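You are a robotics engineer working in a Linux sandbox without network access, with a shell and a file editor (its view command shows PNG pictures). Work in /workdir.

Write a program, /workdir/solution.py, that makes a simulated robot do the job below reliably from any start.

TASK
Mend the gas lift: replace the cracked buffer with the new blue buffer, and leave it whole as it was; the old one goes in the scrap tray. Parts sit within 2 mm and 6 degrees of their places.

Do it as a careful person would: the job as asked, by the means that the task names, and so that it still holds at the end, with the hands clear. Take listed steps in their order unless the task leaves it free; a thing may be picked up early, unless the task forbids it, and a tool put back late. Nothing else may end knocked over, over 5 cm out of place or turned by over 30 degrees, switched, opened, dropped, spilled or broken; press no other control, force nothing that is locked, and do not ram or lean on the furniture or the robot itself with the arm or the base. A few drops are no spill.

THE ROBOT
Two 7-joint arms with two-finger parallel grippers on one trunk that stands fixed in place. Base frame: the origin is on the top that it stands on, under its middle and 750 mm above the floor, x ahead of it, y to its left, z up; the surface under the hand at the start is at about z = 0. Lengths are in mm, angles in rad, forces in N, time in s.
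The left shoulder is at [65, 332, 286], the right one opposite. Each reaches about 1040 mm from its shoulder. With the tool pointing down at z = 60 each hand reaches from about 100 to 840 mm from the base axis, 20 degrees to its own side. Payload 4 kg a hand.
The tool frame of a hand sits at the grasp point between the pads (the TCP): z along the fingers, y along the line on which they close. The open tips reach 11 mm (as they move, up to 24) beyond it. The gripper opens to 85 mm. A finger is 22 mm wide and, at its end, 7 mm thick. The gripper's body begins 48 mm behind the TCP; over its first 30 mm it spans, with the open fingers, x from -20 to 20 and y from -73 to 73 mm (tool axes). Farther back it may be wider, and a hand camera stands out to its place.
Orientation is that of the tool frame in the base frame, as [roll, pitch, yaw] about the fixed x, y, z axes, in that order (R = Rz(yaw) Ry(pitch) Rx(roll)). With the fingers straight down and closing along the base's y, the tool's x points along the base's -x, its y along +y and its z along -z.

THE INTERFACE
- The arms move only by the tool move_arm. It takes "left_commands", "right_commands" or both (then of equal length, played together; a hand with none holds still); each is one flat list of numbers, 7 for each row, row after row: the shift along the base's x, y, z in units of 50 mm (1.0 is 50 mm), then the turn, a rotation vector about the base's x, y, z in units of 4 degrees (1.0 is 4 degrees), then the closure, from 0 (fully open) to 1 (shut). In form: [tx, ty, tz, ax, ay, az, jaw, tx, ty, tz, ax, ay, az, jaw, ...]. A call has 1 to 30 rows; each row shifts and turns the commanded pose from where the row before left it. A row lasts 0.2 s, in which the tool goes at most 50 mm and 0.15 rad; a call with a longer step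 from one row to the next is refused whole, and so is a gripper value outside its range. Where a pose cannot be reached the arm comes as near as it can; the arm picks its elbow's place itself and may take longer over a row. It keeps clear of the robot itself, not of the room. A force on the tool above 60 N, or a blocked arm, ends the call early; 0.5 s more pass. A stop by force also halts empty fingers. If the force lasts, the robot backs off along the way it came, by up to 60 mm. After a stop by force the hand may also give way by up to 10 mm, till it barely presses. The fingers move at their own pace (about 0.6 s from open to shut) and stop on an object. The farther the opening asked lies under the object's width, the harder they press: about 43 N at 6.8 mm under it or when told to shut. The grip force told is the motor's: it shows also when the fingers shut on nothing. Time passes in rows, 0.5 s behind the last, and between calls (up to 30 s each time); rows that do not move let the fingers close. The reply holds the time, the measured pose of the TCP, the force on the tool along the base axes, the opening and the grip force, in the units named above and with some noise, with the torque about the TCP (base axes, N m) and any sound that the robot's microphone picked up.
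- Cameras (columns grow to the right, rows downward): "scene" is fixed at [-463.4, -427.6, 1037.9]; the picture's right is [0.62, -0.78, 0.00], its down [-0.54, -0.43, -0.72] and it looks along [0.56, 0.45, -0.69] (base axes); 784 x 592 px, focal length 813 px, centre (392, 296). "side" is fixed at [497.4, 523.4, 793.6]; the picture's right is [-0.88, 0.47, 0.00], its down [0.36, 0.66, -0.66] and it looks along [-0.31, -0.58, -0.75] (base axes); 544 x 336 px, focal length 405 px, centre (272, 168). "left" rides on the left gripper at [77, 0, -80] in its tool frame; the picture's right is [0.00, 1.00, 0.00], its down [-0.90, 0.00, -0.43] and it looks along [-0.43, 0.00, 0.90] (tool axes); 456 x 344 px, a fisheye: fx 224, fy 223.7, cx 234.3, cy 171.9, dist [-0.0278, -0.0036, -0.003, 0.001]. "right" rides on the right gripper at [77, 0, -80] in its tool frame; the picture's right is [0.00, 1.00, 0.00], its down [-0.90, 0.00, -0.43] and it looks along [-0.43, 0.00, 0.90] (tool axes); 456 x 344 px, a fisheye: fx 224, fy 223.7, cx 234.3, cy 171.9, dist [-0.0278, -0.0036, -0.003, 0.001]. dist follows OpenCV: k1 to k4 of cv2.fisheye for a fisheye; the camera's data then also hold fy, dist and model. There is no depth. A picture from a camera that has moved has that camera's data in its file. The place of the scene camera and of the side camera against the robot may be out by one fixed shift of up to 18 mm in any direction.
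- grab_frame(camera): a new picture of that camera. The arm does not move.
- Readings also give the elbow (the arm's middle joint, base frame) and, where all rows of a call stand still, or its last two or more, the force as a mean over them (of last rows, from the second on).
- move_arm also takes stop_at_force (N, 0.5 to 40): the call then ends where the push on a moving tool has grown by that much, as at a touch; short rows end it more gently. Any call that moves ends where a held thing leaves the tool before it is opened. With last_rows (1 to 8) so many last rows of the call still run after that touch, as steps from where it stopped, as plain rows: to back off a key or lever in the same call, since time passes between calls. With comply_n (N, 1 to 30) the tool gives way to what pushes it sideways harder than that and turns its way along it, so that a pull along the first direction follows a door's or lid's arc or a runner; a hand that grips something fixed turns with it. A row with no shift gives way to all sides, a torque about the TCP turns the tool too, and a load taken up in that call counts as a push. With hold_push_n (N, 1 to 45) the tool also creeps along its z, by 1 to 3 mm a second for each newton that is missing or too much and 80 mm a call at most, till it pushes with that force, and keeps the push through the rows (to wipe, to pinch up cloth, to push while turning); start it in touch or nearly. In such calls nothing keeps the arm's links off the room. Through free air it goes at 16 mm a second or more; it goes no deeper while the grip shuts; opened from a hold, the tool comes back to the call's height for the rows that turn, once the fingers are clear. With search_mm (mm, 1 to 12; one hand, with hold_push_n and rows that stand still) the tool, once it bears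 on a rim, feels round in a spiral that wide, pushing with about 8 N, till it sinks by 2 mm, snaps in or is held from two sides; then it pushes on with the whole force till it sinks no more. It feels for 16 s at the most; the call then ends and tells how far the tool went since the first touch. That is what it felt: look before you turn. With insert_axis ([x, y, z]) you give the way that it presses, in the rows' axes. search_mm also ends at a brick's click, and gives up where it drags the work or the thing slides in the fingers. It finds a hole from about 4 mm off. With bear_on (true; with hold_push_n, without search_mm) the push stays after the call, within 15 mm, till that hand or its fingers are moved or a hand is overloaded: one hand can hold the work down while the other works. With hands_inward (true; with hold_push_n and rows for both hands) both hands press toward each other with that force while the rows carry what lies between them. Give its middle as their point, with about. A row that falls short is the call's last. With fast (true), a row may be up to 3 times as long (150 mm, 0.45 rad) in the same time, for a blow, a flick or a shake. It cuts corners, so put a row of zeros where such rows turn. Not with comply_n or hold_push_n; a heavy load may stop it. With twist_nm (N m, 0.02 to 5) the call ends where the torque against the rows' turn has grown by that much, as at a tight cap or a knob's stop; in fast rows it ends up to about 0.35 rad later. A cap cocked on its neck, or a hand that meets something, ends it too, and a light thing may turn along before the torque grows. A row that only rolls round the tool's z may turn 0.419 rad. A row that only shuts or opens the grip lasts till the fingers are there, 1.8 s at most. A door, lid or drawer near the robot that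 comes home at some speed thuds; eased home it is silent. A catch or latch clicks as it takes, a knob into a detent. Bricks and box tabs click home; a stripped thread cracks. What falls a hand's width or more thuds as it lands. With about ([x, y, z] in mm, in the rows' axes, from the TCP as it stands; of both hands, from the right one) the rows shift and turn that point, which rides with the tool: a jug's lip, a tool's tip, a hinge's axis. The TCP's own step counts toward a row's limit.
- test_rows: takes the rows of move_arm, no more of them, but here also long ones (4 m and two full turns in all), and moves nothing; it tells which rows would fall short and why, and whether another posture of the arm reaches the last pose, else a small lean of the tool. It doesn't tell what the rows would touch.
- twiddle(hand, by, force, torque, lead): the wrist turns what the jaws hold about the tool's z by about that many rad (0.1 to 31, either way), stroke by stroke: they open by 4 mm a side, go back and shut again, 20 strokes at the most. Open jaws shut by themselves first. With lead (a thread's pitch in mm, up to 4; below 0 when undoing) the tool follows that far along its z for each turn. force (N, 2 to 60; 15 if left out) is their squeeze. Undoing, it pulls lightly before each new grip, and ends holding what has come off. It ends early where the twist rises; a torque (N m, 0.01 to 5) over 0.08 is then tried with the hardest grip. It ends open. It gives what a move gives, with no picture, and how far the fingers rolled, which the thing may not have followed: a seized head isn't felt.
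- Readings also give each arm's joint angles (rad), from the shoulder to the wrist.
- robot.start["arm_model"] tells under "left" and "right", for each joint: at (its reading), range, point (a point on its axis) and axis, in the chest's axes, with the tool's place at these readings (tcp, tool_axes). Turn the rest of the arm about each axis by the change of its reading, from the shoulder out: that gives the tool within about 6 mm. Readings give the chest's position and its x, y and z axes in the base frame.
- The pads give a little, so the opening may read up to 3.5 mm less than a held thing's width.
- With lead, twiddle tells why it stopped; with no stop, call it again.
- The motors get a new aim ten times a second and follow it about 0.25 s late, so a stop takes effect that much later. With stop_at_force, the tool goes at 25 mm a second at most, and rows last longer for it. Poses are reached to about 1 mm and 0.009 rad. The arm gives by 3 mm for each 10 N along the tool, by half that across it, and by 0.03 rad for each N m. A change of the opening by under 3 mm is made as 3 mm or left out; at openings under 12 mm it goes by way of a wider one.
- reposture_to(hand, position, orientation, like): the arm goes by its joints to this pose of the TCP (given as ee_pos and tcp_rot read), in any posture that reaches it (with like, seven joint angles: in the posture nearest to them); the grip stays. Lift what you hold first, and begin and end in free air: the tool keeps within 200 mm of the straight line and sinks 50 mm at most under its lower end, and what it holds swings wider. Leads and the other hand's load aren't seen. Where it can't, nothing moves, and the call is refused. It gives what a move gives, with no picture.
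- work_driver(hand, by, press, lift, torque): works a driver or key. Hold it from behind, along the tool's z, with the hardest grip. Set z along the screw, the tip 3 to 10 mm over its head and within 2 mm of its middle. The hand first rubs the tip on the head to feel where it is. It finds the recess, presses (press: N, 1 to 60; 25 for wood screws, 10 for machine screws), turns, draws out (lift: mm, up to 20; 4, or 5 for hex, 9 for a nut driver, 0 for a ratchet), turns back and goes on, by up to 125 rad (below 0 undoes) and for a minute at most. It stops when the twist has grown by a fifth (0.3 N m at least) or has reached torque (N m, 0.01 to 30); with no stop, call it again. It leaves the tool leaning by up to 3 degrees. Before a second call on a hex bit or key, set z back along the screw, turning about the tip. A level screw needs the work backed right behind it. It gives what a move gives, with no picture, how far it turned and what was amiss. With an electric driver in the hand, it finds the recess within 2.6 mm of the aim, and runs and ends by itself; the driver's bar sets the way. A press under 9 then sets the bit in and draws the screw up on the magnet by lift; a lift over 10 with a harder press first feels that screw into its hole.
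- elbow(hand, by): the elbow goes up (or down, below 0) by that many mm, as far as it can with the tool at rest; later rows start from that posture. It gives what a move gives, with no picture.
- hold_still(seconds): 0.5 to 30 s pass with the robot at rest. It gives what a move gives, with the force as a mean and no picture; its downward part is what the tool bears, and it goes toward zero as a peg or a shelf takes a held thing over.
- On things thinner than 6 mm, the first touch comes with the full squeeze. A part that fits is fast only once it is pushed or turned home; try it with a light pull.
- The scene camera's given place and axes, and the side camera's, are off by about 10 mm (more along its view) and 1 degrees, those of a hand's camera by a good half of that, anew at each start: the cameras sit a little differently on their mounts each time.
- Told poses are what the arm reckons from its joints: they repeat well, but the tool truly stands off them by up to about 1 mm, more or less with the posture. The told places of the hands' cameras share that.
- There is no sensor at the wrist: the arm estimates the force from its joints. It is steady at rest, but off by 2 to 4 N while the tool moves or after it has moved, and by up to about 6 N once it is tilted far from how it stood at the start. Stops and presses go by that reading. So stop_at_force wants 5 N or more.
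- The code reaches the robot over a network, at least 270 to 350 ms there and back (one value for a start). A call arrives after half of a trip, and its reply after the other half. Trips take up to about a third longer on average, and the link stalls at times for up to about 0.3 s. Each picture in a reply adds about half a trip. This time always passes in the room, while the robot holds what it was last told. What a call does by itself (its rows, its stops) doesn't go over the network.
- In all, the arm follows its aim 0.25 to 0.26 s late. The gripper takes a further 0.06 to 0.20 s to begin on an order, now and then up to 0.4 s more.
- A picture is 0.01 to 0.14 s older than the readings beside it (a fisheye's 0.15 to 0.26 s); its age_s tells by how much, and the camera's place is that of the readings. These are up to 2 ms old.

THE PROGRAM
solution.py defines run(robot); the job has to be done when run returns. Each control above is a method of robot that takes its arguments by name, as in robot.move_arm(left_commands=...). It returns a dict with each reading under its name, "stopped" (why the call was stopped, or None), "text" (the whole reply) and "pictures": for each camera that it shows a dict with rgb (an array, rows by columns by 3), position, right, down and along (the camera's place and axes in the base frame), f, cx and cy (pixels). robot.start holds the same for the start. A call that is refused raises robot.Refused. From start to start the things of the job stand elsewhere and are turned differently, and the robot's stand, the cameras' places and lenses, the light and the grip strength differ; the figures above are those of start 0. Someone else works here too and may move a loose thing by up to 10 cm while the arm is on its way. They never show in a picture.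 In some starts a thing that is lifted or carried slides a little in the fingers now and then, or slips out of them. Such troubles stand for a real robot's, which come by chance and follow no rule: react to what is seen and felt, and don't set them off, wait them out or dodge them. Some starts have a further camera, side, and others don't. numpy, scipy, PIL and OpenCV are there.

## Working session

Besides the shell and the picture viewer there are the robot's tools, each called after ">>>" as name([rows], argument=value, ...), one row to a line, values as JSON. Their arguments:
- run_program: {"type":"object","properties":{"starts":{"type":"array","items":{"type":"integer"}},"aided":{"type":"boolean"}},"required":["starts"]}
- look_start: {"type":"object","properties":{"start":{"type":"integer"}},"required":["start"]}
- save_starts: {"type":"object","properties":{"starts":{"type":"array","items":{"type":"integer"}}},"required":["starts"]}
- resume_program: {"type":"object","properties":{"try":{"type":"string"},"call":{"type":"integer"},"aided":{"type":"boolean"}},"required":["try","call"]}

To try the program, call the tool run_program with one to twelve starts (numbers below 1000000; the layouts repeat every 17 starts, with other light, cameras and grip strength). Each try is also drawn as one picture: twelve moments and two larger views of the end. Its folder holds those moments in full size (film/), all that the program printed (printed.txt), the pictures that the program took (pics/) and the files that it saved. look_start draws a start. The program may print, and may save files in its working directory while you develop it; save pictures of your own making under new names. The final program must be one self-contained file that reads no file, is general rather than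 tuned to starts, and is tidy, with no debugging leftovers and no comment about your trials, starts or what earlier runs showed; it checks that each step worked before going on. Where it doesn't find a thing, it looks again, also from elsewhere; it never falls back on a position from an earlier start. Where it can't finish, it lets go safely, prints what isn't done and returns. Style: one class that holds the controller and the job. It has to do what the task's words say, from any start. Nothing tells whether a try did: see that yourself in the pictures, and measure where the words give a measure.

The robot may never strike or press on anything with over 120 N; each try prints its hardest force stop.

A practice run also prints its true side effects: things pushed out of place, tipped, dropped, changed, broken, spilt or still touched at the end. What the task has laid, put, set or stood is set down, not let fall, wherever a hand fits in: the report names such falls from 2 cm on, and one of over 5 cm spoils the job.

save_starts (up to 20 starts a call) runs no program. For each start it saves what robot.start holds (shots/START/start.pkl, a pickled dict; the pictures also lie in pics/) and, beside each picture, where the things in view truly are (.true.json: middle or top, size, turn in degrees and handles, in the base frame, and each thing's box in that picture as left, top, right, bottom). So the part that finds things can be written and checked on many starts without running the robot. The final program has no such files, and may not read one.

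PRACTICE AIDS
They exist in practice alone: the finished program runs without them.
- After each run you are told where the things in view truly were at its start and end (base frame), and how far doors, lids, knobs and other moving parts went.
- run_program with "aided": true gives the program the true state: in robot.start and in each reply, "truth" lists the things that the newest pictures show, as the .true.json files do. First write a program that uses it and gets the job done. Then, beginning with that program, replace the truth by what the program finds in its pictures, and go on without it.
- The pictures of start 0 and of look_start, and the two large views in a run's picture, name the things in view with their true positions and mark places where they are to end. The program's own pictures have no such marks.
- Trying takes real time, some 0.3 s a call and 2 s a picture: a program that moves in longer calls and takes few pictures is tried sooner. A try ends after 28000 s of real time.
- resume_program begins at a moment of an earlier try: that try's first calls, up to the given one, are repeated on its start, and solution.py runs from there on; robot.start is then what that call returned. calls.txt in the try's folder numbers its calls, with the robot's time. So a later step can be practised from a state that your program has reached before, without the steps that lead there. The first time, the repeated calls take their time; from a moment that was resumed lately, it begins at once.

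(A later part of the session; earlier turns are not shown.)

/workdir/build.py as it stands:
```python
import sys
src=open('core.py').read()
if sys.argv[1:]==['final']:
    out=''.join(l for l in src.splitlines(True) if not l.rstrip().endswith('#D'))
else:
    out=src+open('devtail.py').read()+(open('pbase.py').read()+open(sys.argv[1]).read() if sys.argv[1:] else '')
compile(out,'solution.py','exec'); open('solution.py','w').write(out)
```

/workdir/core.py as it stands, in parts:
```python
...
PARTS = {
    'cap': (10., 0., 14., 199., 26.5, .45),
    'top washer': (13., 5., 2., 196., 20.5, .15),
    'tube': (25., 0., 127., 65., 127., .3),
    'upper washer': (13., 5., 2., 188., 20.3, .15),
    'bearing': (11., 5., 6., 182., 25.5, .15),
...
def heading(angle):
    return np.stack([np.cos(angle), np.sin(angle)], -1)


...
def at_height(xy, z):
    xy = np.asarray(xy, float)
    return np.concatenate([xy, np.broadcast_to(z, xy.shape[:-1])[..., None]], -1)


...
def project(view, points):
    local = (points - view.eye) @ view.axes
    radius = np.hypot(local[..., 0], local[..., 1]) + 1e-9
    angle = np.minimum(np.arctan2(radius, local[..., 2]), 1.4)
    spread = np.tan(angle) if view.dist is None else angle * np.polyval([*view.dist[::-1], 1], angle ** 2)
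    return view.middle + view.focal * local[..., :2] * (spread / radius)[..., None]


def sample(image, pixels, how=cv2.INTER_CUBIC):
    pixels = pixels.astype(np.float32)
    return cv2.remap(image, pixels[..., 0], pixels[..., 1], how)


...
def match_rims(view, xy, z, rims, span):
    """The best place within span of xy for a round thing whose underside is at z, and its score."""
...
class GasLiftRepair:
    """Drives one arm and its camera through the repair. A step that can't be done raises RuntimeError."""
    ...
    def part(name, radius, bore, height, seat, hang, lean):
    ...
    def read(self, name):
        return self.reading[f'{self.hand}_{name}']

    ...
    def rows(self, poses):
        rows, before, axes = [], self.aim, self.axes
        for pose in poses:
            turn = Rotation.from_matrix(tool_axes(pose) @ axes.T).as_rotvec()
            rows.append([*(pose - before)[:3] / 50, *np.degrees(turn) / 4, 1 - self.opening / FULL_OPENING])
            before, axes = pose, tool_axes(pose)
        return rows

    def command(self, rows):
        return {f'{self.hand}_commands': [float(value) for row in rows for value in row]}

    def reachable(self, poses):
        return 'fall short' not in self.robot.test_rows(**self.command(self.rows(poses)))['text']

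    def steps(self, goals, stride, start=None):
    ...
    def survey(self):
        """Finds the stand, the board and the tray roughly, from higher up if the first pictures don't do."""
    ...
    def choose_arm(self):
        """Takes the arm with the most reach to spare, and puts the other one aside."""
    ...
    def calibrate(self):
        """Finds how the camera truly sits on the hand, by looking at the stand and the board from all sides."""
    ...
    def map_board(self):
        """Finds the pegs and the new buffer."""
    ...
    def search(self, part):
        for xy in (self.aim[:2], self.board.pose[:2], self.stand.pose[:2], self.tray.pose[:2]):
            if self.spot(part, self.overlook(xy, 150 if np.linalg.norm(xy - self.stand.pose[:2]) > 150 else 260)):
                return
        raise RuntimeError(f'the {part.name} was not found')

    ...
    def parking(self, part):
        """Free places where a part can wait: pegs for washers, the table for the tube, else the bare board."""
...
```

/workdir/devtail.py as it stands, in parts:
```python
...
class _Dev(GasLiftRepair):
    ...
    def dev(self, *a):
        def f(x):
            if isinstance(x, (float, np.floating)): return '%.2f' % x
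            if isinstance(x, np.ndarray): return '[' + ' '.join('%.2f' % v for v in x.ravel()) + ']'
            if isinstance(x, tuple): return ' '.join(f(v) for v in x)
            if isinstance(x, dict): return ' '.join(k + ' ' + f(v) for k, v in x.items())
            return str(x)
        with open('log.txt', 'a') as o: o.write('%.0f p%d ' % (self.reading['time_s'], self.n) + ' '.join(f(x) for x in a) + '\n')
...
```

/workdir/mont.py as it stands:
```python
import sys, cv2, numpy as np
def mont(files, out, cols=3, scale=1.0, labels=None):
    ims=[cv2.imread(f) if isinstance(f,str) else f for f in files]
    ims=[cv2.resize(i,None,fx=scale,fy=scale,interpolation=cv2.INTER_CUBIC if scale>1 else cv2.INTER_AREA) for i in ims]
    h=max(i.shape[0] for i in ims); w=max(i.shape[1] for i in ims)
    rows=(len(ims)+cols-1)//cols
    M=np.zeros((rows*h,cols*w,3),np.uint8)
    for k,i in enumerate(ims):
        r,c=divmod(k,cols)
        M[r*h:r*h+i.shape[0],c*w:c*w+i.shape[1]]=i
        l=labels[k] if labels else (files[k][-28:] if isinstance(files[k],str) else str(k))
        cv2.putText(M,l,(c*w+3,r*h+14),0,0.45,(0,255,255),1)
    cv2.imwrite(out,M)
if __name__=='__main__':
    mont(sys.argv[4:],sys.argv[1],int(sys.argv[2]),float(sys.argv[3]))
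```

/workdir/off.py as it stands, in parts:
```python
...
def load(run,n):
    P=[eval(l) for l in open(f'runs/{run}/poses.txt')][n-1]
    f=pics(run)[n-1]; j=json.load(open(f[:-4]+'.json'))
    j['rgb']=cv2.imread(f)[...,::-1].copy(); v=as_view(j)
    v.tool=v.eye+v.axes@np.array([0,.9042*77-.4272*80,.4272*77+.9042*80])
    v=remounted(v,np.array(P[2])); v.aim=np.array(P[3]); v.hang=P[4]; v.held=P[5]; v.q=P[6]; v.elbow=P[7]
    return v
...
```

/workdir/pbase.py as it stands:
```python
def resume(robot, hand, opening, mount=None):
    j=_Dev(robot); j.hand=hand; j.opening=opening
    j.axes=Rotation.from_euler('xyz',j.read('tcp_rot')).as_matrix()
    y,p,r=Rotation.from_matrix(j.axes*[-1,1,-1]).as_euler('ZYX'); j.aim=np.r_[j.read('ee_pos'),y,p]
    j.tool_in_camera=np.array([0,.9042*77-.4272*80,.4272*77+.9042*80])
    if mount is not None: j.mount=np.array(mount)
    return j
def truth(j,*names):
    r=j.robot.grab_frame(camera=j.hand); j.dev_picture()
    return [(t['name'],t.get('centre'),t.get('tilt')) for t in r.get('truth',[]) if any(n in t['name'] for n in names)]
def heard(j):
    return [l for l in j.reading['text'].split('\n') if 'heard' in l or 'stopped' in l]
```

View /workdir/v/a.png

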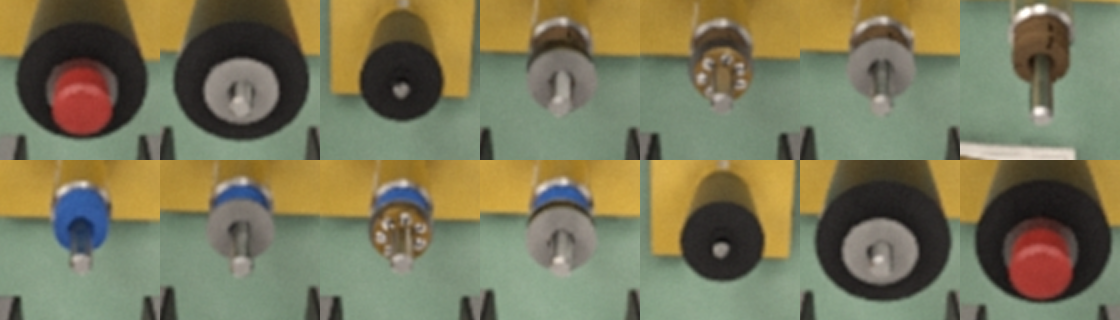

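```bash
cd /workdir && cat > v/a.py <<'E'
import sys,re; sys.path.insert(0,'/workdir')
from off import *
P={n:GasLiftRepair.part(n,*s) for n,s in PARTS.items()}
def face(v,p,xy,z):
    bore=PARTS[p.name][1]; h=p.rims[0][1]
    rr=np.linspace(max(bore,3 if p.name!='tube' else 13)+1.5,p.radius-1.5,3)
    pts=at_height(xy+rr[:,None,None]*heading(np.linspace(0,2*np.pi,24,endpoint=False)),z+h)
    hsv=cv2.cvtColor(sample(v.rgb.astype(np.float32)/255,project(v,pts),cv2.INTER_LINEAR),cv2.COLOR_RGB2HSV).reshape(-1,3)
    hsv[:,0]=(hsv[:,0]+60)%360-60
    return np.percentile(hsv,[25,50,75],axis=0).T
for run in ('016_start0','019_start0','020_start4','020_start12'):
    L=open(f'runs/{run}/log.txt').read()
    cal=re.search(r'calibration.*\[(.*)\]\n',L).group(1).split(); rod=np.array(cal[:2],float)
    for m in re.finditer(r'p(\d+) sight ([a-z ]+) \[',L):
        n,name=int(m[1]),m[2]; 
        try: v=load(run,n)
        except Exception as e: continue
        p=P[name]; onrod=v.tool[2]>200 and np.linalg.norm(v.tool[:2]-rod)<15
        zs=p.seat if onrod else 18 if 'washer' in name else 0 if name=='tube' else 9
        xy,s=match_rims(v,rod if onrod else v.tool[:2],zs,p.rims,3 if onrod else 6)
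        f=face(v,p,xy,zs)
        print(f'{name:15s}',run[4:],n,'rod' if onrod else '   ','%.2f'%s,'H %.0f %.0f %.0f'%tuple(f[0]),'S %.2f %.2f %.2f'%tuple(f[1]),'V %.2f %.2f %.2f'%tuple(f[2]))
E
python3 v/a.py | sort -s -k1,2 | cut -c1-110
```

```text
bearing         start0 28 rod 0.23 H 37 38 39 S 0.21 0.34 0.46 V 0.46 0.52 0.59
bearing         start0 30     0.43 H 36 38 38 S 0.25 0.39 0.54 V 0.51 0.54 0.60
bearing         start0 30 rod 0.23 H 37 38 40 S 0.22 0.31 0.46 V 0.44 0.48 0.54
bearing         start0 32     0.45 H 37 38 39 S 0.24 0.37 0.58 V 0.55 0.59 0.67
bearing         start12 59 rod 0.28 H 32 34 36 S 0.20 0.29 0.37 V 0.46 0.50 0.57
bearing         start12 61     0.45 H 32 34 35 S 0.23 0.33 0.48 V 0.55 0.60 0.65
bearing         start12 73     0.45 H 33 34 35 S 0.20 0.34 0.50 V 0.55 0.60 0.69
bearing         start12 75 rod 0.26 H 32 34 36 S 0.19 0.26 0.40 V 0.49 0.54 0.60
cap             start0 9 rod 0.50 H 6 6 6 S 0.67 0.69 0.70 V 0.65 0.66 0.67
cap             start0 11     0.59 H 6 6 7 S 0.70 0.70 0.71 V 0.63 0.64 0.65
cap             start0 9 rod 0.51 H 6 6 6 S 0.67 0.69 0.70 V 0.66 0.67 0.68
cap             start0 11     0.59 H 6 6 7 S 0.69 0.70 0.71 V 0.63 0.64 0.65
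cap             start12 9 rod 0.49 H 4 4 4 S 0.65 0.68 0.69 V 0.63 0.65 0.66
cap             start12 13     0.54 H 4 4 5 S 0.67 0.69 0.70 V 0.69 0.71 0.72
cap             start12 85     0.55 H 4 4 5 S 0.67 0.69 0.70 V 0.67 0.69 0.70
cap             start12 91 rod 0.50 H 4 4 4 S 0.66 0.69 0.70 V 0.62 0.64 0.65
cap             start4 9 rod 0.47 H 3 4 4 S 0.62 0.66 0.67 V 0.52 0.55 0.55
cap             start4 11     0.58 H 4 4 5 S 0.65 0.67 0.68 V 0.56 0.59 0.60
cracked buffer  start0 34 rod 0.32 H 31 32 34 S 0.48 0.50 0.51 V 0.32 0.37 0.41
cracked buffer  start0 36 rod 0.31 H 31 32 35 S 0.48 0.50 0.51 V 0.31 0.36 0.40
cracked buffer  start12 65 rod 0.35 H 30 31 34 S 0.44 0.47 0.49 V 0.33 0.35 0.38
lower washer    start0 31 rod 0.33 H 41 43 47 S 0.15 0.16 0.16 V 0.46 0.49 0.53
lower washer    start0 33     0.34 H 39 41 42 S 0.15 0.16 0.17 V 0.54 0.55 0.56
lower washer    start0 33 rod 0.32 H 41 43 47 S 0.15 0.15 0.16 V 0.43 0.45 0.48
lower washer    start0 35     0.40 H 39 40 42 S 0.16 0.16 0.17 V 0.50 0.51 0.52
lower washer    start12 62 rod 0.38 H 31 34 39 S 0.10 0.11 0.11 V 0.45 0.49 0.52
lower washer    start12 64     0.34 H 30 32 33 S 0.11 0.11 0.13 V 0.61 0.62 0.64
lower washer    start12 70     0.38 H 30 32 33 S 0.11 0.11 0.13 V 0.58 0.59 0.60
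lower washer    start12 72 rod 0.36 H 32 34 39 S 0.10 0.11 0.11 V 0.44 0.48 0.50
new buffer      start0 36     0.61 H 216 216 217 S 0.56 0.58 0.60 V 0.56 0.58 0.59
new buffer      start0 38     0.03 H 42 43 43 S 0.30 0.32 0.35 V 0.78 0.79 0.79
new buffer      start12 67     0.60 H 218 218 219 S 0.61 0.62 0.63 V 0.63 0.65 0.68
new buffer      start12 69 rod 0.38 H 218 218 219 S 0.56 0.64 0.65 V 0.48 0.53 0.58
top washer      start0 12 rod 0.61 H 40 42 43 S 0.14 0.15 0.16 V 0.47 0.50 0.53
top washer      start0 14     0.38 H 39 41 42 S 0.16 0.16 0.17 V 0.50 0.50 0.52
top washer      start0 12 rod 0.60 H 40 41 43 S 0.14 0.15 0.15 V 0.50 0.52 0.55
top washer      start0 14     0.34 H 39 40 42 S 0.16 0.16 0.17 V 0.51 0.52 0.53
top washer      start4 12 rod 0.62 H 71 74 82 S 0.04 0.04 0.04 V 0.46 0.47 0.50
top washer      start4 14     0.34 H 58 63 70 S 0.04 0.05 0.06 V 0.48 0.49 0.49
top washer      start12 14 rod 0.62 H 30 31 33 S 0.10 0.10 0.11 V 0.52 0.55 0.58
top washer      start12 16     0.34 H 30 32 34 S 0.11 0.12 0.13 V 0.54 0.55 0.56
top washer      start12 82     0.37 H 30 32 33 S 0.11 0.12 0.13 V 0.54 0.55 0.56
top washer      start12 84 rod 0.60 H 29 31 33 S 0.10 0.10 0.11 V 0.54 0.55 0.59
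tube            start0 15 rod 0.62 H 36 39 46 S 0.17 0.19 0.22 V 0.14 0.15 0.16
tube            start0 24     0.49 H 34 38 42 S 0.15 0.17 0.18 V 0.16 0.17 0.17
tube            start0 15 rod 0.63 H 34 40 43 S 0.17 0.20 0.22 V 0.14 0.15 0.16
tube            start0 26     0.49 H 34 40 43 S 0.17 0.19 0.20 V 0.15 0.16 0.16
tube            start12 17 rod 0.64 H 21 29 39 S 0.10 0.11 0.15 V 0.14 0.15 0.19
tube            start12 55     0.52 H 20 26 33 S 0.08 0.09 0.10 V 0.18 0.19 0.20
tube            start12 79     0.54 H 18 23 30 S 0.08 0.09 0.10 V 0.20 0.21 0.22
tube            start12 81 rod 0.65 H 21 28 39 S 0.09 0.11 0.14 V 0.17 0.18 0.22
tube            start4 15 rod 0.65 H 50 92 127 S 0.02 0.03 0.14 V 0.14 0.15 0.18
upper washer    start0 25 rod 0.41 H 40 42 45 S 0.15 0.16 0.17 V 0.45 0.48 0.51
upper washer    start0 27     0.38 H 39 40 42 S 0.16 0.16 0.18 V 0.48 0.48 0.49
upper washer    start0 27 rod 0.41 H 40 43 44 S 0.15 0.15 0.16 V 0.45 0.48 0.52
upper washer    start0 29     0.34 H 38 40 42 S 0.16 0.16 0.17 V 0.52 0.53 0.53
upper washer    start12 56 rod 0.37 H 31 33 36 S 0.10 0.11 0.11 V 0.45 0.48 0.52
upper washer    start12 58     0.33 H 30 31 33 S 0.11 0.12 0.13 V 0.49 0.50 0.51
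upper washer    start12 76     0.35 H 30 31 32 S 0.11 0.12 0.13 V 0.53 0.54 0.55
upper washer    start12 78 rod 0.38 H 31 33 36 S 0.10 0.11 0.11 V 0.51 0.54 0.58
```

```bash
cd /workdir && python3 - <<'E'
s=open('core.py').read()
s=s.replace("""        return 'fall short' not in self.robot.test_rows(**self.command(self.rows(poses)))['text']
""","""        text = self.robot.test_rows(**self.command(self.rows(poses)))['text']
        if 'fall short' in text: self.dev('REFUSED', np.array(poses[-1]), len(poses), text[:420].replace('\\n', ' / '))  #D
        return 'fall short' not in text
""")
open('core.py','w').write(s)
E
cat > p4.py <<'E'
def run(robot):
    j=_Dev(robot)
    try:
        j.survey(); j.choose_arm(); j.dev('yaw',j.work_yaw,j.untwisted,j.stand.pose,j.board.pose,j.tray.pose); j.calibrate(); j.map_board(); j.parking(j.parts['tube'])
    except RuntimeError as e: print(e)
E
python3 build.py p4.py
```

```text
(no output)
```

>>> run_program(starts=[1,2,3,5,7,8,9,10,11,13,14,15])

```text
start 1: the program ran to its end; ended at 10 s after 9 calls; force stops 0; side effects: none; picture: runs/025_start1/film.png
truly, at the start (base frame, mm): gas lift stand middle [327.0, -82.0, 105.0], turned -76.0 degrees; blue buffer middle [294.0, -322.0, 18.0], turned -61.0 degrees; outer tube middle [327.0, -82.0, 130.0], turned -76.0 degrees; thrust washer middle [327.0, -82.0, 197.0], turned -76.0 degrees; retaining cap middle [327.0, -82.0, 206.0], turned -76.0 degrees; scrap top [229.0, 87.0, 4.0], turned -78.0 degrees
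truly, at the end (base frame, mm): gas lift stand middle [327.0, -82.0, 105.0], turned -76.0 degrees; blue buffer middle [294.0, -322.0, 18.0], turned -61.0 degrees; outer tube middle [327.0, -82.0, 130.0], turned -76.0 degrees; thrust washer middle [327.0, -82.0, 197.0], turned -76.0 degrees; retaining cap middle [327.0, -82.0, 206.0], turned -76.0 degrees; scrap top [229.0, 87.0, 4.0], turned -78.0 degrees
the stand is out of reach

start 2: the program ran to its end; ended at 34 s after 34 calls; force stops 0; side effects: none; picture: runs/025_start2/film.png
truly, at the start (base frame, mm): gas lift stand middle [225.0, 288.0, 105.0], turned -137.0 degrees; blue buffer middle [69.0, 78.0, 18.0], turned -121.0 degrees; outer tube middle [225.0, 288.0, 130.0], turned -137.0 degrees; thrust washer middle [225.0, 288.0, 197.0], turned -137.0 degrees; retaining cap middle [225.0, 288.0, 206.0], turned -137.0 degrees; scrap top [378.0, 390.0, 4.0], turned -108.0 degrees; gas lift leaflet middle [443.0, 19.0, 133.0], turned -144.0 degrees; scrap tray middle [378.0, 390.0, 15.0], turned -108.0 degrees
truly, at the end (base frame, mm): gas lift stand middle [225.0, 288.0, 105.0], turned -137.0 degrees; blue buffer middle [69.0, 78.0, 18.0], turned -121.0 degrees; outer tube middle [225.0, 288.0, 130.0], turned -137.0 degrees; thrust washer middle [225.0, 288.0, 197.0], turned -137.0 degrees; retaining cap middle [225.0, 288.0, 206.0], turned -137.0 degrees; scrap top [378.0, 390.0, 4.0], turned -108.0 degrees; scrap tray middle [378.0, 390.0, 15.0], turned -108.0 degrees; peg board middle [145.0, 81.0, 13.0], turned -135.0 degrees; gas lift leaflet middle [443.0, 19.0, 133.0], turned -144.0 degrees
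a place to look at is out of reach

start 3: the program ran to its end; ended at 9 s after 9 calls; force stops 0; side effects: none; picture: runs/025_start3/film.png
truly, at the start (base frame, mm): gas lift stand middle [244.0, -93.0, 105.0], turned -74.0 degrees; blue buffer middle [225.0, -359.0, 18.0], turned 62.0 degrees; outer tube middle [244.0, -93.0, 130.0], turned -74.0 degrees; thrust washer middle [244.0, -93.0, 197.0], turned -74.0 degrees; retaining cap middle [244.0, -93.0, 206.0], turned -74.0 degrees; scrap top [256.0, 92.0, 4.0], turned -94.0 degrees; scrap tray middle [256.0, 92.0, 15.0], turned -94.0 degrees
truly, at the end (base frame, mm): gas lift stand middle [244.0, -93.0, 105.0], turned -74.0 degrees; blue buffer middle [225.0, -359.0, 18.0], turned 62.0 degrees; outer tube middle [244.0, -93.0, 130.0], turned -74.0 degrees; thrust washer middle [244.0, -93.0, 197.0], turned -74.0 degrees; retaining cap middle [244.0, -93.0, 206.0], turned -74.0 degrees; scrap top [256.0, 92.0, 4.0], turned -94.0 degrees; scrap tray middle [256.0, 92.0, 15.0], turned -94.0 degrees
the stand is out of reach

start 5: the program ran to its end; ended at 47 s after 34 calls; force stops 0; side effects: none; picture: runs/025_start5/film.png
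truly, at the start (base frame, mm): gas lift stand middle [179.0, 119.0, 105.0], turned -111.0 degrees; blue buffer middle [231.0, -175.0, 18.0], turned 152.0 degrees; outer tube middle [179.0, 119.0, 130.0], turned -111.0 degrees; thrust washer middle [179.0, 119.0, 197.0], turned -111.0 degrees; retaining cap middle [179.0, 119.0, 206.0], turned -111.0 degrees; scrap top [276.0, 282.0, 4.0], turned -90.0 degrees; gas lift leaflet middle [563.0, 48.0, 133.0], turned -96.0 degrees
truly, at the end (base frame, mm): gas lift stand middle [179.0, 119.0, 105.0], turned -111.0 degrees; blue buffer middle [231.0, -175.0, 18.0], turned 152.0 degrees; outer tube middle [179.0, 119.0, 130.0], turned -111.0 degrees; thrust washer middle [179.0, 119.0, 197.0], turned -111.0 degrees; retaining cap middle [179.0, 119.0, 206.0], turned -111.0 degrees; scrap top [276.0, 282.0, 4.0], turned -90.0 degrees; peg board middle [295.0, -90.0, 13.0], turned -90.0 degrees; gas lift leaflet middle [563.0, 48.0, 133.0], turned -96.0 degrees; scrap tray middle [276.0, 282.0, 15.0], turned -90.0 degrees; stool cover middle [221.0, -482.0, 22.0], its own corners [[114.0, -448.0, 1.0], [209.0, -559.0, 7.0], [236.0, -508.0, 60.0], [313.0, -348.0, 1.0]], 25% lying open

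start 7: the program ran to its end; ended at 43 s after 34 calls; force stops 0; side effects: none; picture: runs/025_start7/film.png
truly, at the start (base frame, mm): gas lift stand middle [294.0, -257.0, 105.0], turned -61.0 degrees; blue buffer middle [441.0, -388.0, 18.0], turned -149.0 degrees; outer tube middle [294.0, -257.0, 130.0], turned -61.0 degrees; thrust washer middle [294.0, -257.0, 197.0], turned -61.0 degrees; retaining cap middle [294.0, -257.0, 206.0], turned -61.0 degrees; scrap top [208.0, -98.0, 4.0], turned -66.0 degrees; gas lift leaflet middle [552.0, -42.0, 133.0], turned -54.0 degrees; scrap tray middle [208.0, -98.0, 15.0], turned -66.0 degrees
truly, at the end (base frame, mm): gas lift stand middle [294.0, -257.0, 105.0], turned -61.0 degrees; blue buffer middle [441.0, -388.0, 18.0], turned -149.0 degrees; outer tube middle [294.0, -257.0, 130.0], turned -61.0 degrees; thrust washer middle [294.0, -257.0, 197.0], turned -61.0 degrees; retaining cap middle [294.0, -257.0, 206.0], turned -61.0 degrees; scrap top [208.0, -98.0, 4.0], turned -66.0 degrees; peg board middle [475.0, -364.0, 13.0], turned -44.0 degrees; gas lift leaflet middle [552.0, -42.0, 133.0], turned -54.0 degrees; scrap tray middle [208.0, -98.0, 15.0], turned -66.0 degrees; stool cover middle [709.0, -680.0, 22.0], its own corners [[610.0, -731.0, 1.0], [755.0, -742.0, 7.0], [739.0, -687.0, 60.0], [679.0, -519.0, 1.0]], 25% lying open

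start 8: the program ran to its end; ended at 46 s after 34 calls; force stops 0; side effects: none; picture: runs/025_start8/film.png
truly, at the start (base frame, mm): gas lift stand middle [348.0, 111.0, 105.0], turned -110.0 degrees; blue buffer middle [284.0, -134.0, 18.0], turned -118.0 degrees; outer tube middle [348.0, 111.0, 130.0], turned -110.0 degrees; thrust washer middle [348.0, 111.0, 197.0], turned -110.0 degrees; retaining cap middle [348.0, 111.0, 206.0], turned -110.0 degrees; scrap top [208.0, 286.0, 4.0], turned -95.0 degrees
truly, at the end (base frame, mm): gas lift stand middle [348.0, 111.0, 105.0], turned -110.0 degrees; blue buffer middle [284.0, -134.0, 18.0], turned -118.0 degrees; outer tube middle [348.0, 111.0, 130.0], turned -110.0 degrees; thrust washer middle [348.0, 111.0, 197.0], turned -110.0 degrees; retaining cap middle [348.0, 111.0, 206.0], turned -110.0 degrees; scrap top [208.0, 286.0, 4.0], turned -95.0 degrees; peg board middle [299.0, -91.0, 13.0], turned -90.0 degrees; gas lift leaflet middle [609.0, 190.0, 133.0], turned -91.0 degrees; scrap tray middle [208.0, 286.0, 15.0], turned -95.0 degrees; stool cover middle [221.0, -482.0, 22.0], its own corners [[114.0, -448.0, 1.0], [209.0, -559.0, 7.0], [236.0, -508.0, 60.0], [313.0, -348.0, 1.0]], 25% lying open

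start 9: the program ran to its end; ended at 10 s after 9 calls; force stops 0; side effects: none; picture: runs/025_start9/film.png
truly, at the start (base frame, mm): gas lift stand middle [290.0, -85.0, 105.0], turned -109.0 degrees; blue buffer middle [275.0, -348.0, 18.0], turned 137.0 degrees; outer tube middle [290.0, -85.0, 130.0], turned -109.0 degrees; thrust washer middle [290.0, -85.0, 197.0], turned -109.0 degrees; retaining cap middle [290.0, -85.0, 206.0], turned -109.0 degrees; scrap top [271.0, 88.0, 4.0], turned -90.0 degrees; gas lift leaflet middle [582.0, -21.0, 133.0], turned -88.0 degrees; scrap tray middle [271.0, 88.0, 15.0], turned -90.0 degrees
truly, at the end (base frame, mm): gas lift stand middle [290.0, -85.0, 105.0], turned -109.0 degrees; blue buffer middle [275.0, -348.0, 18.0], turned 137.0 degrees; outer tube middle [290.0, -85.0, 130.0], turned -109.0 degrees; thrust washer middle [290.0, -85.0, 197.0], turned -109.0 degrees; retaining cap middle [290.0, -85.0, 206.0], turned -109.0 degrees; scrap top [271.0, 88.0, 4.0], turned -90.0 degrees; gas lift leaflet middle [582.0, -21.0, 133.0], turned -88.0 degrees; scrap tray middle [271.0, 88.0, 15.0], turned -90.0 degrees
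the stand is out of reach

start 10: the program ran to its end; ended at 10 s after 9 calls; force stops 0; side effects: none; picture: runs/025_start10/film.png
truly, at the start (base frame, mm): gas lift stand middle [227.0, -86.0, 105.0], turned -67.0 degrees; blue buffer middle [249.0, -347.0, 18.0], turned 36.0 degrees; outer tube middle [227.0, -86.0, 130.0], turned -67.0 degrees; thrust washer middle [227.0, -86.0, 197.0], turned -67.0 degrees; retaining cap middle [227.0, -86.0, 206.0], turned -67.0 degrees; scrap top [246.0, 90.0, 4.0], turned -79.0 degrees; gas lift leaflet middle [568.0, -21.0, 133.0], turned -102.0 degrees; scrap tray middle [246.0, 90.0, 15.0], turned -79.0 degrees
truly, at the end (base frame, mm): gas lift stand middle [227.0, -86.0, 105.0], turned -67.0 degrees; blue buffer middle [249.0, -347.0, 18.0], turned 36.0 degrees; outer tube middle [227.0, -86.0, 130.0], turned -67.0 degrees; thrust washer middle [227.0, -86.0, 197.0], turned -67.0 degrees; retaining cap middle [227.0, -86.0, 206.0], turned -67.0 degrees; scrap top [246.0, 90.0, 4.0], turned -79.0 degrees; gas lift leaflet middle [568.0, -21.0, 133.0], turned -102.0 degrees; scrap tray middle [246.0, 90.0, 15.0], turned -79.0 degrees
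the stand is out of reach

start 11: the program ran to its end; ended at 10 s after 9 calls; force stops 0; side effects: none; picture: runs/025_start11/film.png
truly, at the start (base frame, mm): gas lift stand middle [344.0, -87.0, 105.0], turned -81.0 degrees; blue buffer middle [290.0, -326.0, 18.0], turned -167.0 degrees; outer tube middle [344.0, -87.0, 130.0], turned -81.0 degrees; thrust washer middle [344.0, -87.0, 197.0], turned -81.0 degrees; retaining cap middle [344.0, -87.0, 206.0], turned -81.0 degrees; scrap top [237.0, 92.0, 4.0], turned -92.0 degrees; gas lift leaflet middle [592.0, 26.0, 133.0], turned -91.0 degrees; peg board middle [295.0, -290.0, 13.0], turned -90.0 degrees
truly, at the end (base frame, mm): gas lift stand middle [344.0, -87.0, 105.0], turned -81.0 degrees; blue buffer middle [290.0, -326.0, 18.0], turned -167.0 degrees; outer tube middle [344.0, -87.0, 130.0], turned -81.0 degrees; thrust washer middle [344.0, -87.0, 197.0], turned -81.0 degrees; retaining cap middle [344.0, -87.0, 206.0], turned -81.0 degrees; scrap top [237.0, 92.0, 4.0], turned -92.0 degrees; gas lift leaflet middle [592.0, 26.0, 133.0], turned -91.0 degrees
the stand is out of reach

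start 13: the program ran to its end; ended at 19 s after 18 calls; force stops 0; side effects: none; picture: runs/025_start13/film.png
truly, at the start (base frame, mm): gas lift stand middle [303.0, 297.0, 105.0], turned -121.0 degrees; blue buffer middle [114.0, 84.0, 18.0], turned -51.0 degrees; outer tube middle [303.0, 297.0, 130.0], turned -121.0 degrees; thrust washer middle [303.0, 297.0, 197.0], turned -121.0 degrees; retaining cap middle [303.0, 297.0, 206.0], turned -121.0 degrees; scrap top [457.0, 367.0, 4.0], turned -133.0 degrees; gas lift leaflet middle [575.0, 85.0, 133.0], turned -126.0 degrees
truly, at the end (base frame, mm): gas lift stand middle [303.0, 297.0, 105.0], turned -121.0 degrees; blue buffer middle [114.0, 84.0, 18.0], turned -51.0 degrees; outer tube middle [303.0, 297.0, 130.0], turned -121.0 degrees; thrust washer middle [303.0, 297.0, 197.0], turned -121.0 degrees; retaining cap middle [303.0, 297.0, 206.0], turned -121.0 degrees; scrap top [457.0, 367.0, 4.0], turned -133.0 degrees; scrap tray middle [457.0, 367.0, 15.0], turned -133.0 degrees; peg board middle [186.0, 104.0, 13.0], turned -123.0 degrees; gas lift leaflet middle [575.0, 85.0, 133.0], turned -126.0 degrees
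the stand is out of reach

start 14: the program ran to its end; ended at 10 s after 9 calls; force stops 0; side effects: none; picture: runs/025_start14/film.png
truly, at the start (base frame, mm): gas lift stand middle [269.0, -96.0, 105.0], turned -81.0 degrees; blue buffer middle [319.0, -329.0, 18.0], turned 93.0 degrees; outer tube middle [269.0, -96.0, 130.0], turned -81.0 degrees; thrust washer middle [269.0, -96.0, 197.0], turned -81.0 degrees; retaining cap middle [269.0, -96.0, 206.0], turned -81.0 degrees; scrap top [254.0, 78.0, 4.0], turned -98.0 degrees; gas lift leaflet middle [596.0, -46.0, 133.0], turned -87.0 degrees; scrap tray middle [254.0, 78.0, 15.0], turned -98.0 degrees; peg board middle [295.0, -290.0, 13.0], turned -90.0 degrees
truly, at the end (base frame, mm): gas lift stand middle [269.0, -96.0, 105.0], turned -81.0 degrees; blue buffer middle [319.0, -329.0, 18.0], turned 93.0 degrees; outer tube middle [269.0, -96.0, 130.0], turned -81.0 degrees; thrust washer middle [269.0, -96.0, 197.0], turned -81.0 degrees; retaining cap middle [269.0, -96.0, 206.0], turned -81.0 degrees; scrap top [254.0, 78.0, 4.0], turned -98.0 degrees; gas lift leaflet middle [596.0, -46.0, 133.0], turned -87.0 degrees; scrap tray middle [254.0, 78.0, 15.0], turned -98.0 degrees
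the stand is out of reach

start 15: the program ran to its end; ended at 46 s after 34 calls; force stops 0; side effects: none; picture: runs/025_start15/film.png
truly, at the start (base frame, mm): gas lift stand middle [342.0, 82.0, 105.0], turned -89.0 degrees; blue buffer middle [308.0, -148.0, 18.0], turned 26.0 degrees; outer tube middle [342.0, 82.0, 130.0], turned -89.0 degrees; thrust washer middle [342.0, 82.0, 197.0], turned -89.0 degrees; retaining cap middle [342.0, 82.0, 206.0], turned -89.0 degrees; scrap top [221.0, 242.0, 4.0], turned -75.0 degrees; gas lift leaflet middle [537.0, 138.0, 133.0], turned -93.0 degrees
truly, at the end (base frame, mm): gas lift stand middle [342.0, 82.0, 105.0], turned -89.0 degrees; blue buffer middle [308.0, -148.0, 18.0], turned 26.0 degrees; outer tube middle [342.0, 82.0, 130.0], turned -89.0 degrees; thrust washer middle [342.0, 82.0, 197.0], turned -89.0 degrees; retaining cap middle [342.0, 82.0, 206.0], turned -89.0 degrees; scrap top [221.0, 242.0, 4.0], turned -75.0 degrees; peg board middle [295.0, -140.0, 13.0], turned -90.0 degrees; gas lift leaflet middle [537.0, 138.0, 133.0], turned -93.0 degrees; scrap tray middle [221.0, 242.0, 15.0], turned -75.0 degrees; stool cover middle [221.0, -532.0, 22.0], its own corners [[114.0, -498.0, 1.0], [209.0, -609.0, 7.0], [236.0, -558.0, 60.0], [313.0, -398.0, 1.0]], 25% lying open; orange work t-shirt middle [183.0, 642.0, 44.0], its own corners (two of the hem, then the upper outer ends) [[191.0, 548.0, 3.0], [165.0, 652.0, 2.0], [311.0, 561.0, 12.0], [123.0, 573.0, 1.0]], the middle of its top edge [215.0, 752.0, 5.0], 12% lying open
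```

```bash
cd /workdir; for s in 1 2 13; do echo == $s; grep -v "peg \[\|track" runs/025_start$s/log.txt | awk '/REFUSED/{n++; if(n>2) next} {print}' | cut -c1-520; done; for s in 5 7 8 15; do echo == $s; grep "calib\|sites\|spot\|fold\|yaw" runs/025_start$s/log.txt | cut -c1-200; grep -c REFUSED runs/025_start$s/log.txt; done
```

```text
== 1
0 p0 survey stand 0.79 peg board 0.77 scrap tray 0.90
0 p0 arm left 57.21 -31.41
0 p0 fold -2.40 2.40 [-6.97 -480.88 440.00 -2.40 0.00]
7 p0 yaw -2.10 -3.14 [330.00 -84.00 0.26] [274.00 -292.00 1.48] [238.00 88.00 0.17]
7 p0 REFUSED [314.81 -109.87 340.00 -2.10 0.00] 6 left hand would fall short: row 5, 6 (row 5: joint 6, 7 at its end (1 is at the shoulder); short by 41.0 mm and 0.384 rad; another posture of the arm reaches the last pose)
7 p0 REFUSED [290.03 -85.60 290.00 -3.10 0.00] 6 left hand would fall short: row 4, 5, 6 (row 4: joint 6, 7 at its end (1 is at the shoulder); short by 35.0 mm and 0.524 rad; another posture of the arm reaches the last pose)
== 2
0 p0 survey stand 0.84 peg board 0.81 scrap tray 0.95
0 p0 arm left 14.73 -20.60
0 p0 fold -0.30 0.30 [200.78 -243.78 440.00 -0.30 0.00]
5 p0 yaw 0.40 3.14 [222.00 280.00 0.70] [146.00 76.00 0.79] [378.00 384.00 1.31]
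15 p2 REFUSED [226.00 288.00 265.00 2.40 0.00] 6 left hand would fall short: row 3, 4, 5, 6 (row 3: joint 6, 7 at its end (1 is at the shoulder); short by 3.0 mm and 0.07 rad; another posture of the arm reaches the last pose)
15 p2 REFUSED [178.23 332.08 250.00 2.40 0.00] 6 left hand would fall short: row 4, 5, 6 (row 4: the arm would meet the robot's body; short by 6.0 mm and 0.122 rad; another posture of the arm reaches the last pose)
28 p5 calibration 5 0.90 [-3.76 -3.49 -0.77] [0.73 -2.54 10.72] [224.74 287.12 0.75 143.19 80.70 0.78 94.84 100.15 0.09 0.58]
28 p5 rod offset [-0.01 0.86]
== 13
0 p0 survey stand 0.76 peg board 0.89 scrap tray 0.94
0 p0 arm left 11.09 -59.12
0 p0 fold -0.00 0.00 [170.32 -207.59 440.00 0.00 0.00]
5 p0 yaw 0.60 3.14 [314.00 296.00 1.05] [198.00 108.00 0.96] [462.00 364.00 0.87]
10 p1 REFUSED [300.81 331.98 290.00 1.60 0.00] 6 left hand would fall short: row 5 (row 5: joint 6, 7 at its end (1 is at the shoulder); short by 5.0 mm and 0.157 rad; another posture of the arm reaches the last pose)
10 p1 REFUSED [302.00 292.00 265.00 2.60 0.00] 6 left hand would fall short: row 3, 4, 5, 6 (row 3: joint 6, 7 at its end (1 is at the shoulder); short by 7.0 mm and 0.332 rad; another posture of the arm reaches the last pose)
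== 5
0 p0 fold 0.70 0.73 [129.27 479.84 440.00 0.70 0.00]
5 p0 yaw -0.20 -3.14 [182.00 124.00 1.22] [298.00 -76.00 0.00] [278.00 280.00 0.00]
38 p7 calibration 7 0.88 [-1.17 3.73 -15.58] [1.16 -6.83 -1.26] [178.29 117.46 1.21 295.45 -92.17 0.00 100.39 94.54 0.14 0.77]
46 p8 spot new buffer [230.53 -176.27] 0.86 0.55
46 p8 sites [358.57 117.39] 0.70
0
== 7
0 p0 fold 0.00 0.00 [160.81 199.37 440.00 0.00 0.00]
5 p0 yaw 1.00 3.14 [290.00 -268.00 0.52] [470.00 -372.00 0.87] [206.00 -108.00 0.35]
36 p7 calibration 7 0.92 [2.63 -2.15 -10.07] [-4.63 2.11 -3.03] [293.58 -256.71 0.51 474.80 -363.52 0.80 99.86 94.25 0.22 0.14]
43 p8 spot new buffer [440.76 -387.55] 0.81 0.63
43 p8 sites [273.59 -436.66 313.59 -496.66 373.59 -536.66] 0.59
0
== 8
0 p0 fold 1.30 1.30 [64.01 494.93 440.00 1.30 0.00]
6 p0 yaw -0.20 -3.14 [350.00 112.00 1.22] [302.00 -88.00 1.48] [210.00 284.00 0.00]
38 p7 calibration 7 0.90 [-1.85 1.48 0.18] [4.26 10.65 -1.72] [348.25 110.84 1.22 299.28 -92.05 -0.00 100.06 94.20 0.24 0.13]
45 p8 spot new buffer [283.91 -134.60] 0.85 0.61
45 p8 sites [188.45 130.76 108.45 150.76 488.45 -129.24] 1.16
0
== 15
0 p0 fold 0.90 0.90 [133.20 477.91 440.00 0.90 0.00]
5 p0 yaw -0.30 -3.14 [350.00 80.00 0.00] [298.00 -144.00 0.00] [226.00 240.00 0.17]
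37 p7 calibration 7 0.91 [1.74 -3.30 6.66] [-1.12 3.70 8.89] [343.92 81.95 0.02 296.78 -140.70 -0.00 100.12 94.16 -0.58 -0.10]
45 p8 spot new buffer [307.89 -148.64] 0.87 0.57
45 p8 sites [184.33 81.80 224.33 21.80 504.33 -198.20] 1.63
0
```

```bash
cd /workdir && cat > v/a.py <<'E'
import sys,pickle; sys.path.insert(0,'/workdir')
from off import *
s=pickle.load(open('shots/1/start.pkl','rb'))
for h in ('left','right'):
    m=s['arm_model'][h]; print(h,{k:np.round(np.array(v,float),2).tolist() for k,v in m.items()})
for n in range(17):
    s=pickle.load(open(f'shots/{n}/start.pkl','rb')); o=[]
    for h,sy in (('left',332),('right',-332)):
        p=np.array(s[h+'_ee_pos']); A=Rotation.from_euler('xyz',s[h+'_tcp_rot']).as_matrix(); yaw=np.arctan2(-A[0,1],A[1,1])
        o.append('%s yaw-az %.2f q7 %.2f q6 %.2f q5 %.2f'%(h[0],yaw-np.arctan2(p[1]-sy,p[0]-65),s[h+'_joint angles'][6],s[h+'_joint angles'][5],s[h+'_joint angles'][4]))
    print(n,*o)
for r in ('025_start2','025_start13','025_start5'):
  for l in open(f'runs/{r}/poses.txt'):
    P=eval(l); a=np.array(P[3]); sy=332 if P[1]=='left' else -332
    print(r,a,'yaw-az %.2f'%(a[3]-np.arctan2(a[1]-sy,a[0]-65)),P[6],P[7])
E
python3 v/a.py
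```

```text
left {'at': [0.49, 0.15, -0.18, 1.23, 0.03, 1.76, 2.48], 'range': [[-3.05, 3.05], [-2.2, 2.2], [-3.05, 3.05], [0.03, 2.53], [-3.05, 3.05], [-2.04, 2.04], [-3.05, 3.05]], 'point': [[60.0, 330.0, -128.3], [62.5, 334.8, 0.0], [94.0, 325.3, 207.9], [118.7, 305.2, 416.0], [276.6, 174.9, 455.6], [358.7, 111.1, 475.6], [358.8, 111.1, 308.2]], 'axis': [[0.0, 0.0, -1.0], [0.47, 0.88, 0.0], [0.14, -0.07, 0.99], [0.62, 0.79, -0.03], [0.78, -0.6, 0.19], [0.61, 0.79, 0.0], [0.0, 0.0, -1.0]], 'slides': [0.0, 0.0, 0.0, 0.0, 0.0, 0.0, 0.0], 'tcp': [359.0, 111.3, 166.1], 'tool_axes': [[-1.0, 0.0, -0.0], [0.0, 1.0, 0.0], [0.0, 0.0, -1.0]]}
right {'at': [1.33, -0.16, 0.73, 1.4, 0.11, 1.86, 2.57], 'range': [[-3.05, 3.05], [-2.2, 2.2], [-3.05, 3.05], [0.03, 2.53], [-3.05, 3.05], [-2.04, 2.04], [-3.05, 3.05]], 'point': [[60.0, -330.0, -128.3], [65.2, -331.3, 0.0], [63.4, -365.0, 207.8], [51.7, -392.0, 416.2], [216.4, -278.8, 476.0], [301.8, -223.8, 506.0], [302.1, -223.8, 338.5]], 'axis': [[0.0, 0.0, 1.0], [-0.97, 0.24, 0.0], [0.04, 0.15, -0.99], [-0.56, 0.82, 0.11], [-0.81, -0.52, -0.28], [-0.54, 0.84, -0.0], [-0.0, 0.0, 1.0]], 'slides': [0.0, 0.0, 0.0, 0.0, 0.0, 0.0, 0.0], 'tcp': [302.4, -223.9, 196.5], 'tool_axes': [[-1.0, 0.0, -0.0], [0.0, 1.0, -0.0], [0.0, -0.0, -1.0]]}
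0 l yaw-az 0.43 q7 2.57 q6 1.73 q5 0.11 r yaw-az -0.61 q7 2.47 q6 1.59 q5 0.10
1 l yaw-az 0.64 q7 2.48 q6 1.76 q5 0.03 r yaw-az -0.43 q7 2.57 q6 1.86 q5 0.11
2 l yaw-az -0.45 q7 -2.63 q6 1.73 q5 -0.04 r yaw-az -0.86 q7 2.30 q6 1.75 q5 -0.00
3 l yaw-az 0.69 q7 2.47 q6 1.62 q5 -0.01 r yaw-az -0.41 q7 2.51 q6 1.92 q5 0.16
4 l yaw-az 0.83 q7 2.32 q6 1.88 q5 -0.00 r yaw-az 0.28 q7 -2.57 q6 1.69 q5 -0.18
5 l yaw-az -0.44 q7 -2.69 q6 1.63 q5 -0.01 r yaw-az -0.87 q7 2.29 q6 1.92 q5 -0.02
6 l yaw-az -0.03 q7 2.56 q6 1.75 q5 0.36 r yaw-az -0.71 q7 2.44 q6 1.79 q5 0.01
7 l yaw-az 0.92 q7 2.28 q6 1.63 q5 -0.07 r yaw-az 0.65 q7 -2.42 q6 1.60 q5 -0.07
8 l yaw-az -0.25 q7 -2.89 q6 1.64 q5 0.00 r yaw-az -0.85 q7 2.31 q6 1.86 q5 -0.01
9 l yaw-az 0.65 q7 2.48 q6 1.68 q5 0.02 r yaw-az -0.40 q7 2.49 q6 1.78 q5 0.17
10 l yaw-az 0.61 q7 2.47 q6 1.59 q5 0.10 r yaw-az -0.48 q7 2.65 q6 1.83 q5 0.02
11 l yaw-az 0.73 q7 2.43 q6 1.80 q5 0.00 r yaw-az -0.51 q7 2.65 q6 1.65 q5 -0.00
12 l yaw-az 0.73 q7 2.46 q6 1.79 q5 -0.06 r yaw-az 0.43 q7 -2.67 q6 1.74 q5 -0.03
13 l yaw-az -0.33 q7 -2.81 q6 1.75 q5 0.00 r yaw-az -0.85 q7 2.32 q6 1.74 q5 -0.02
14 l yaw-az 0.70 q7 2.41 q6 1.70 q5 0.04 r yaw-az -0.49 q7 2.67 q6 1.68 q5 0.00
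15 l yaw-az -0.21 q7 -2.92 q6 1.62 q5 0.00 r yaw-az -0.81 q7 2.35 q6 1.83 q5 -0.01
16 l yaw-az 0.71 q7 2.42 q6 1.66 q5 0.04 r yaw-az 0.38 q7 -2.61 q6 1.62 q5 -0.13
025_start2 [249.67 291.58 340.     0.4    0.  ] yaw-az 0.61 [-1.304, -0.562, -0.742, 1.963, -0.368, 1.613, -2.909] [-7.0, 111.8, 639.1]
025_start2 [232.94 327.39 290.     1.4    0.  ] yaw-az 1.42 [-2.115, -0.983, -0.595, 2.149, -0.508, 1.854, -2.934] [236.9, 25.1, 516.0]
025_start2 [226.  288.  265.    1.4   0. ] yaw-az 1.66 [-2.033, -1.098, -0.546, 2.222, -0.513, 1.908, -2.958] [222.0, -9.0, 473.9]
025_start2 [285.96 313.1  250.     0.4    0.  ] yaw-az 0.48 [-1.92, -0.862, -0.927, 2.15, -0.654, 1.599, -2.354] [162.9, 23.9, 556.0]
025_start2 [226.  288.  265.    0.4   0. ] yaw-az 0.66 [-1.724, -0.901, -0.689, 2.217, -0.525, 1.682, -2.353] [103.8, -0.2, 543.9]
025_start13 [338.75 312.95 340.     0.6    0.  ] yaw-az 0.67 [-1.805, -0.571, -1.096, 1.798, -0.503, 1.621, -2.99] [104.9, 102.1, 637.0]
025_start13 [355.63 328.73 250.     0.6    0.  ] yaw-az 0.61 [-2.051, -0.761, -1.208, 1.99, -0.705, 1.499, -2.723] [188.0, 63.9, 585.7]
025_start13 [302.  292.  265.    0.6   0. ] yaw-az 0.77 [-1.808, -0.794, -0.99, 2.073, -0.641, 1.576, -2.759] [123.0, 33.2, 576.9]
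025_start5 [211.41 118.09 340.    -0.2    0.  ] yaw-az -1.45 [1.227, 0.393, -0.028, 1.257, 0.012, 1.496, 1.691] [119.1, -180.0, 675.0]
025_start5 [195.6   86.74 290.    -1.2    0.  ] yaw-az -2.47 [1.358, 0.325, 0.147, 1.52, -0.049, 1.299, 0.742] [94.0, -199.0, 684.0]
025_start5 [182.  124.  265.   -2.2   0. ] yaw-az -3.52 [1.525, 0.424, 0.33, 1.471, -0.14, 1.271, -0.237] [74.0, -155.0, 667.8]
025_start5 [143.83  71.39 250.    -2.2    0.  ] yaw-az -3.58 [1.593, 0.298, 0.305, 1.703, -0.096, 1.154, -0.318] [63.1, -203.9, 687.0]
025_start5 [182.  124.  265.   -1.2   0. ] yaw-az -2.52 [1.389, 0.417, 0.129, 1.466, -0.056, 1.262, 0.689] [96.0, -162.9, 670.0]
025_start5 [245.72 111.19 250.    -0.2    0.  ] yaw-az -1.38 [1.133, 0.45, -0.058, 1.463, 0.03, 1.227, 1.749] [142.1, -166.9, 665.0]
025_start5 [183.1 124.  265.   -0.2   0. ] yaw-az -1.52 [1.264, 0.421, -0.063, 1.461, 0.03, 1.26, 1.613] [117.0, -167.9, 669.9]
025_start5 [314.6  -92.17 130.    -0.2    0.  ] yaw-az -0.96 [0.798, 0.353, 0.063, 2.091, -0.033, 0.696, 2.231] [166.0, -229.1, 680.8]
```

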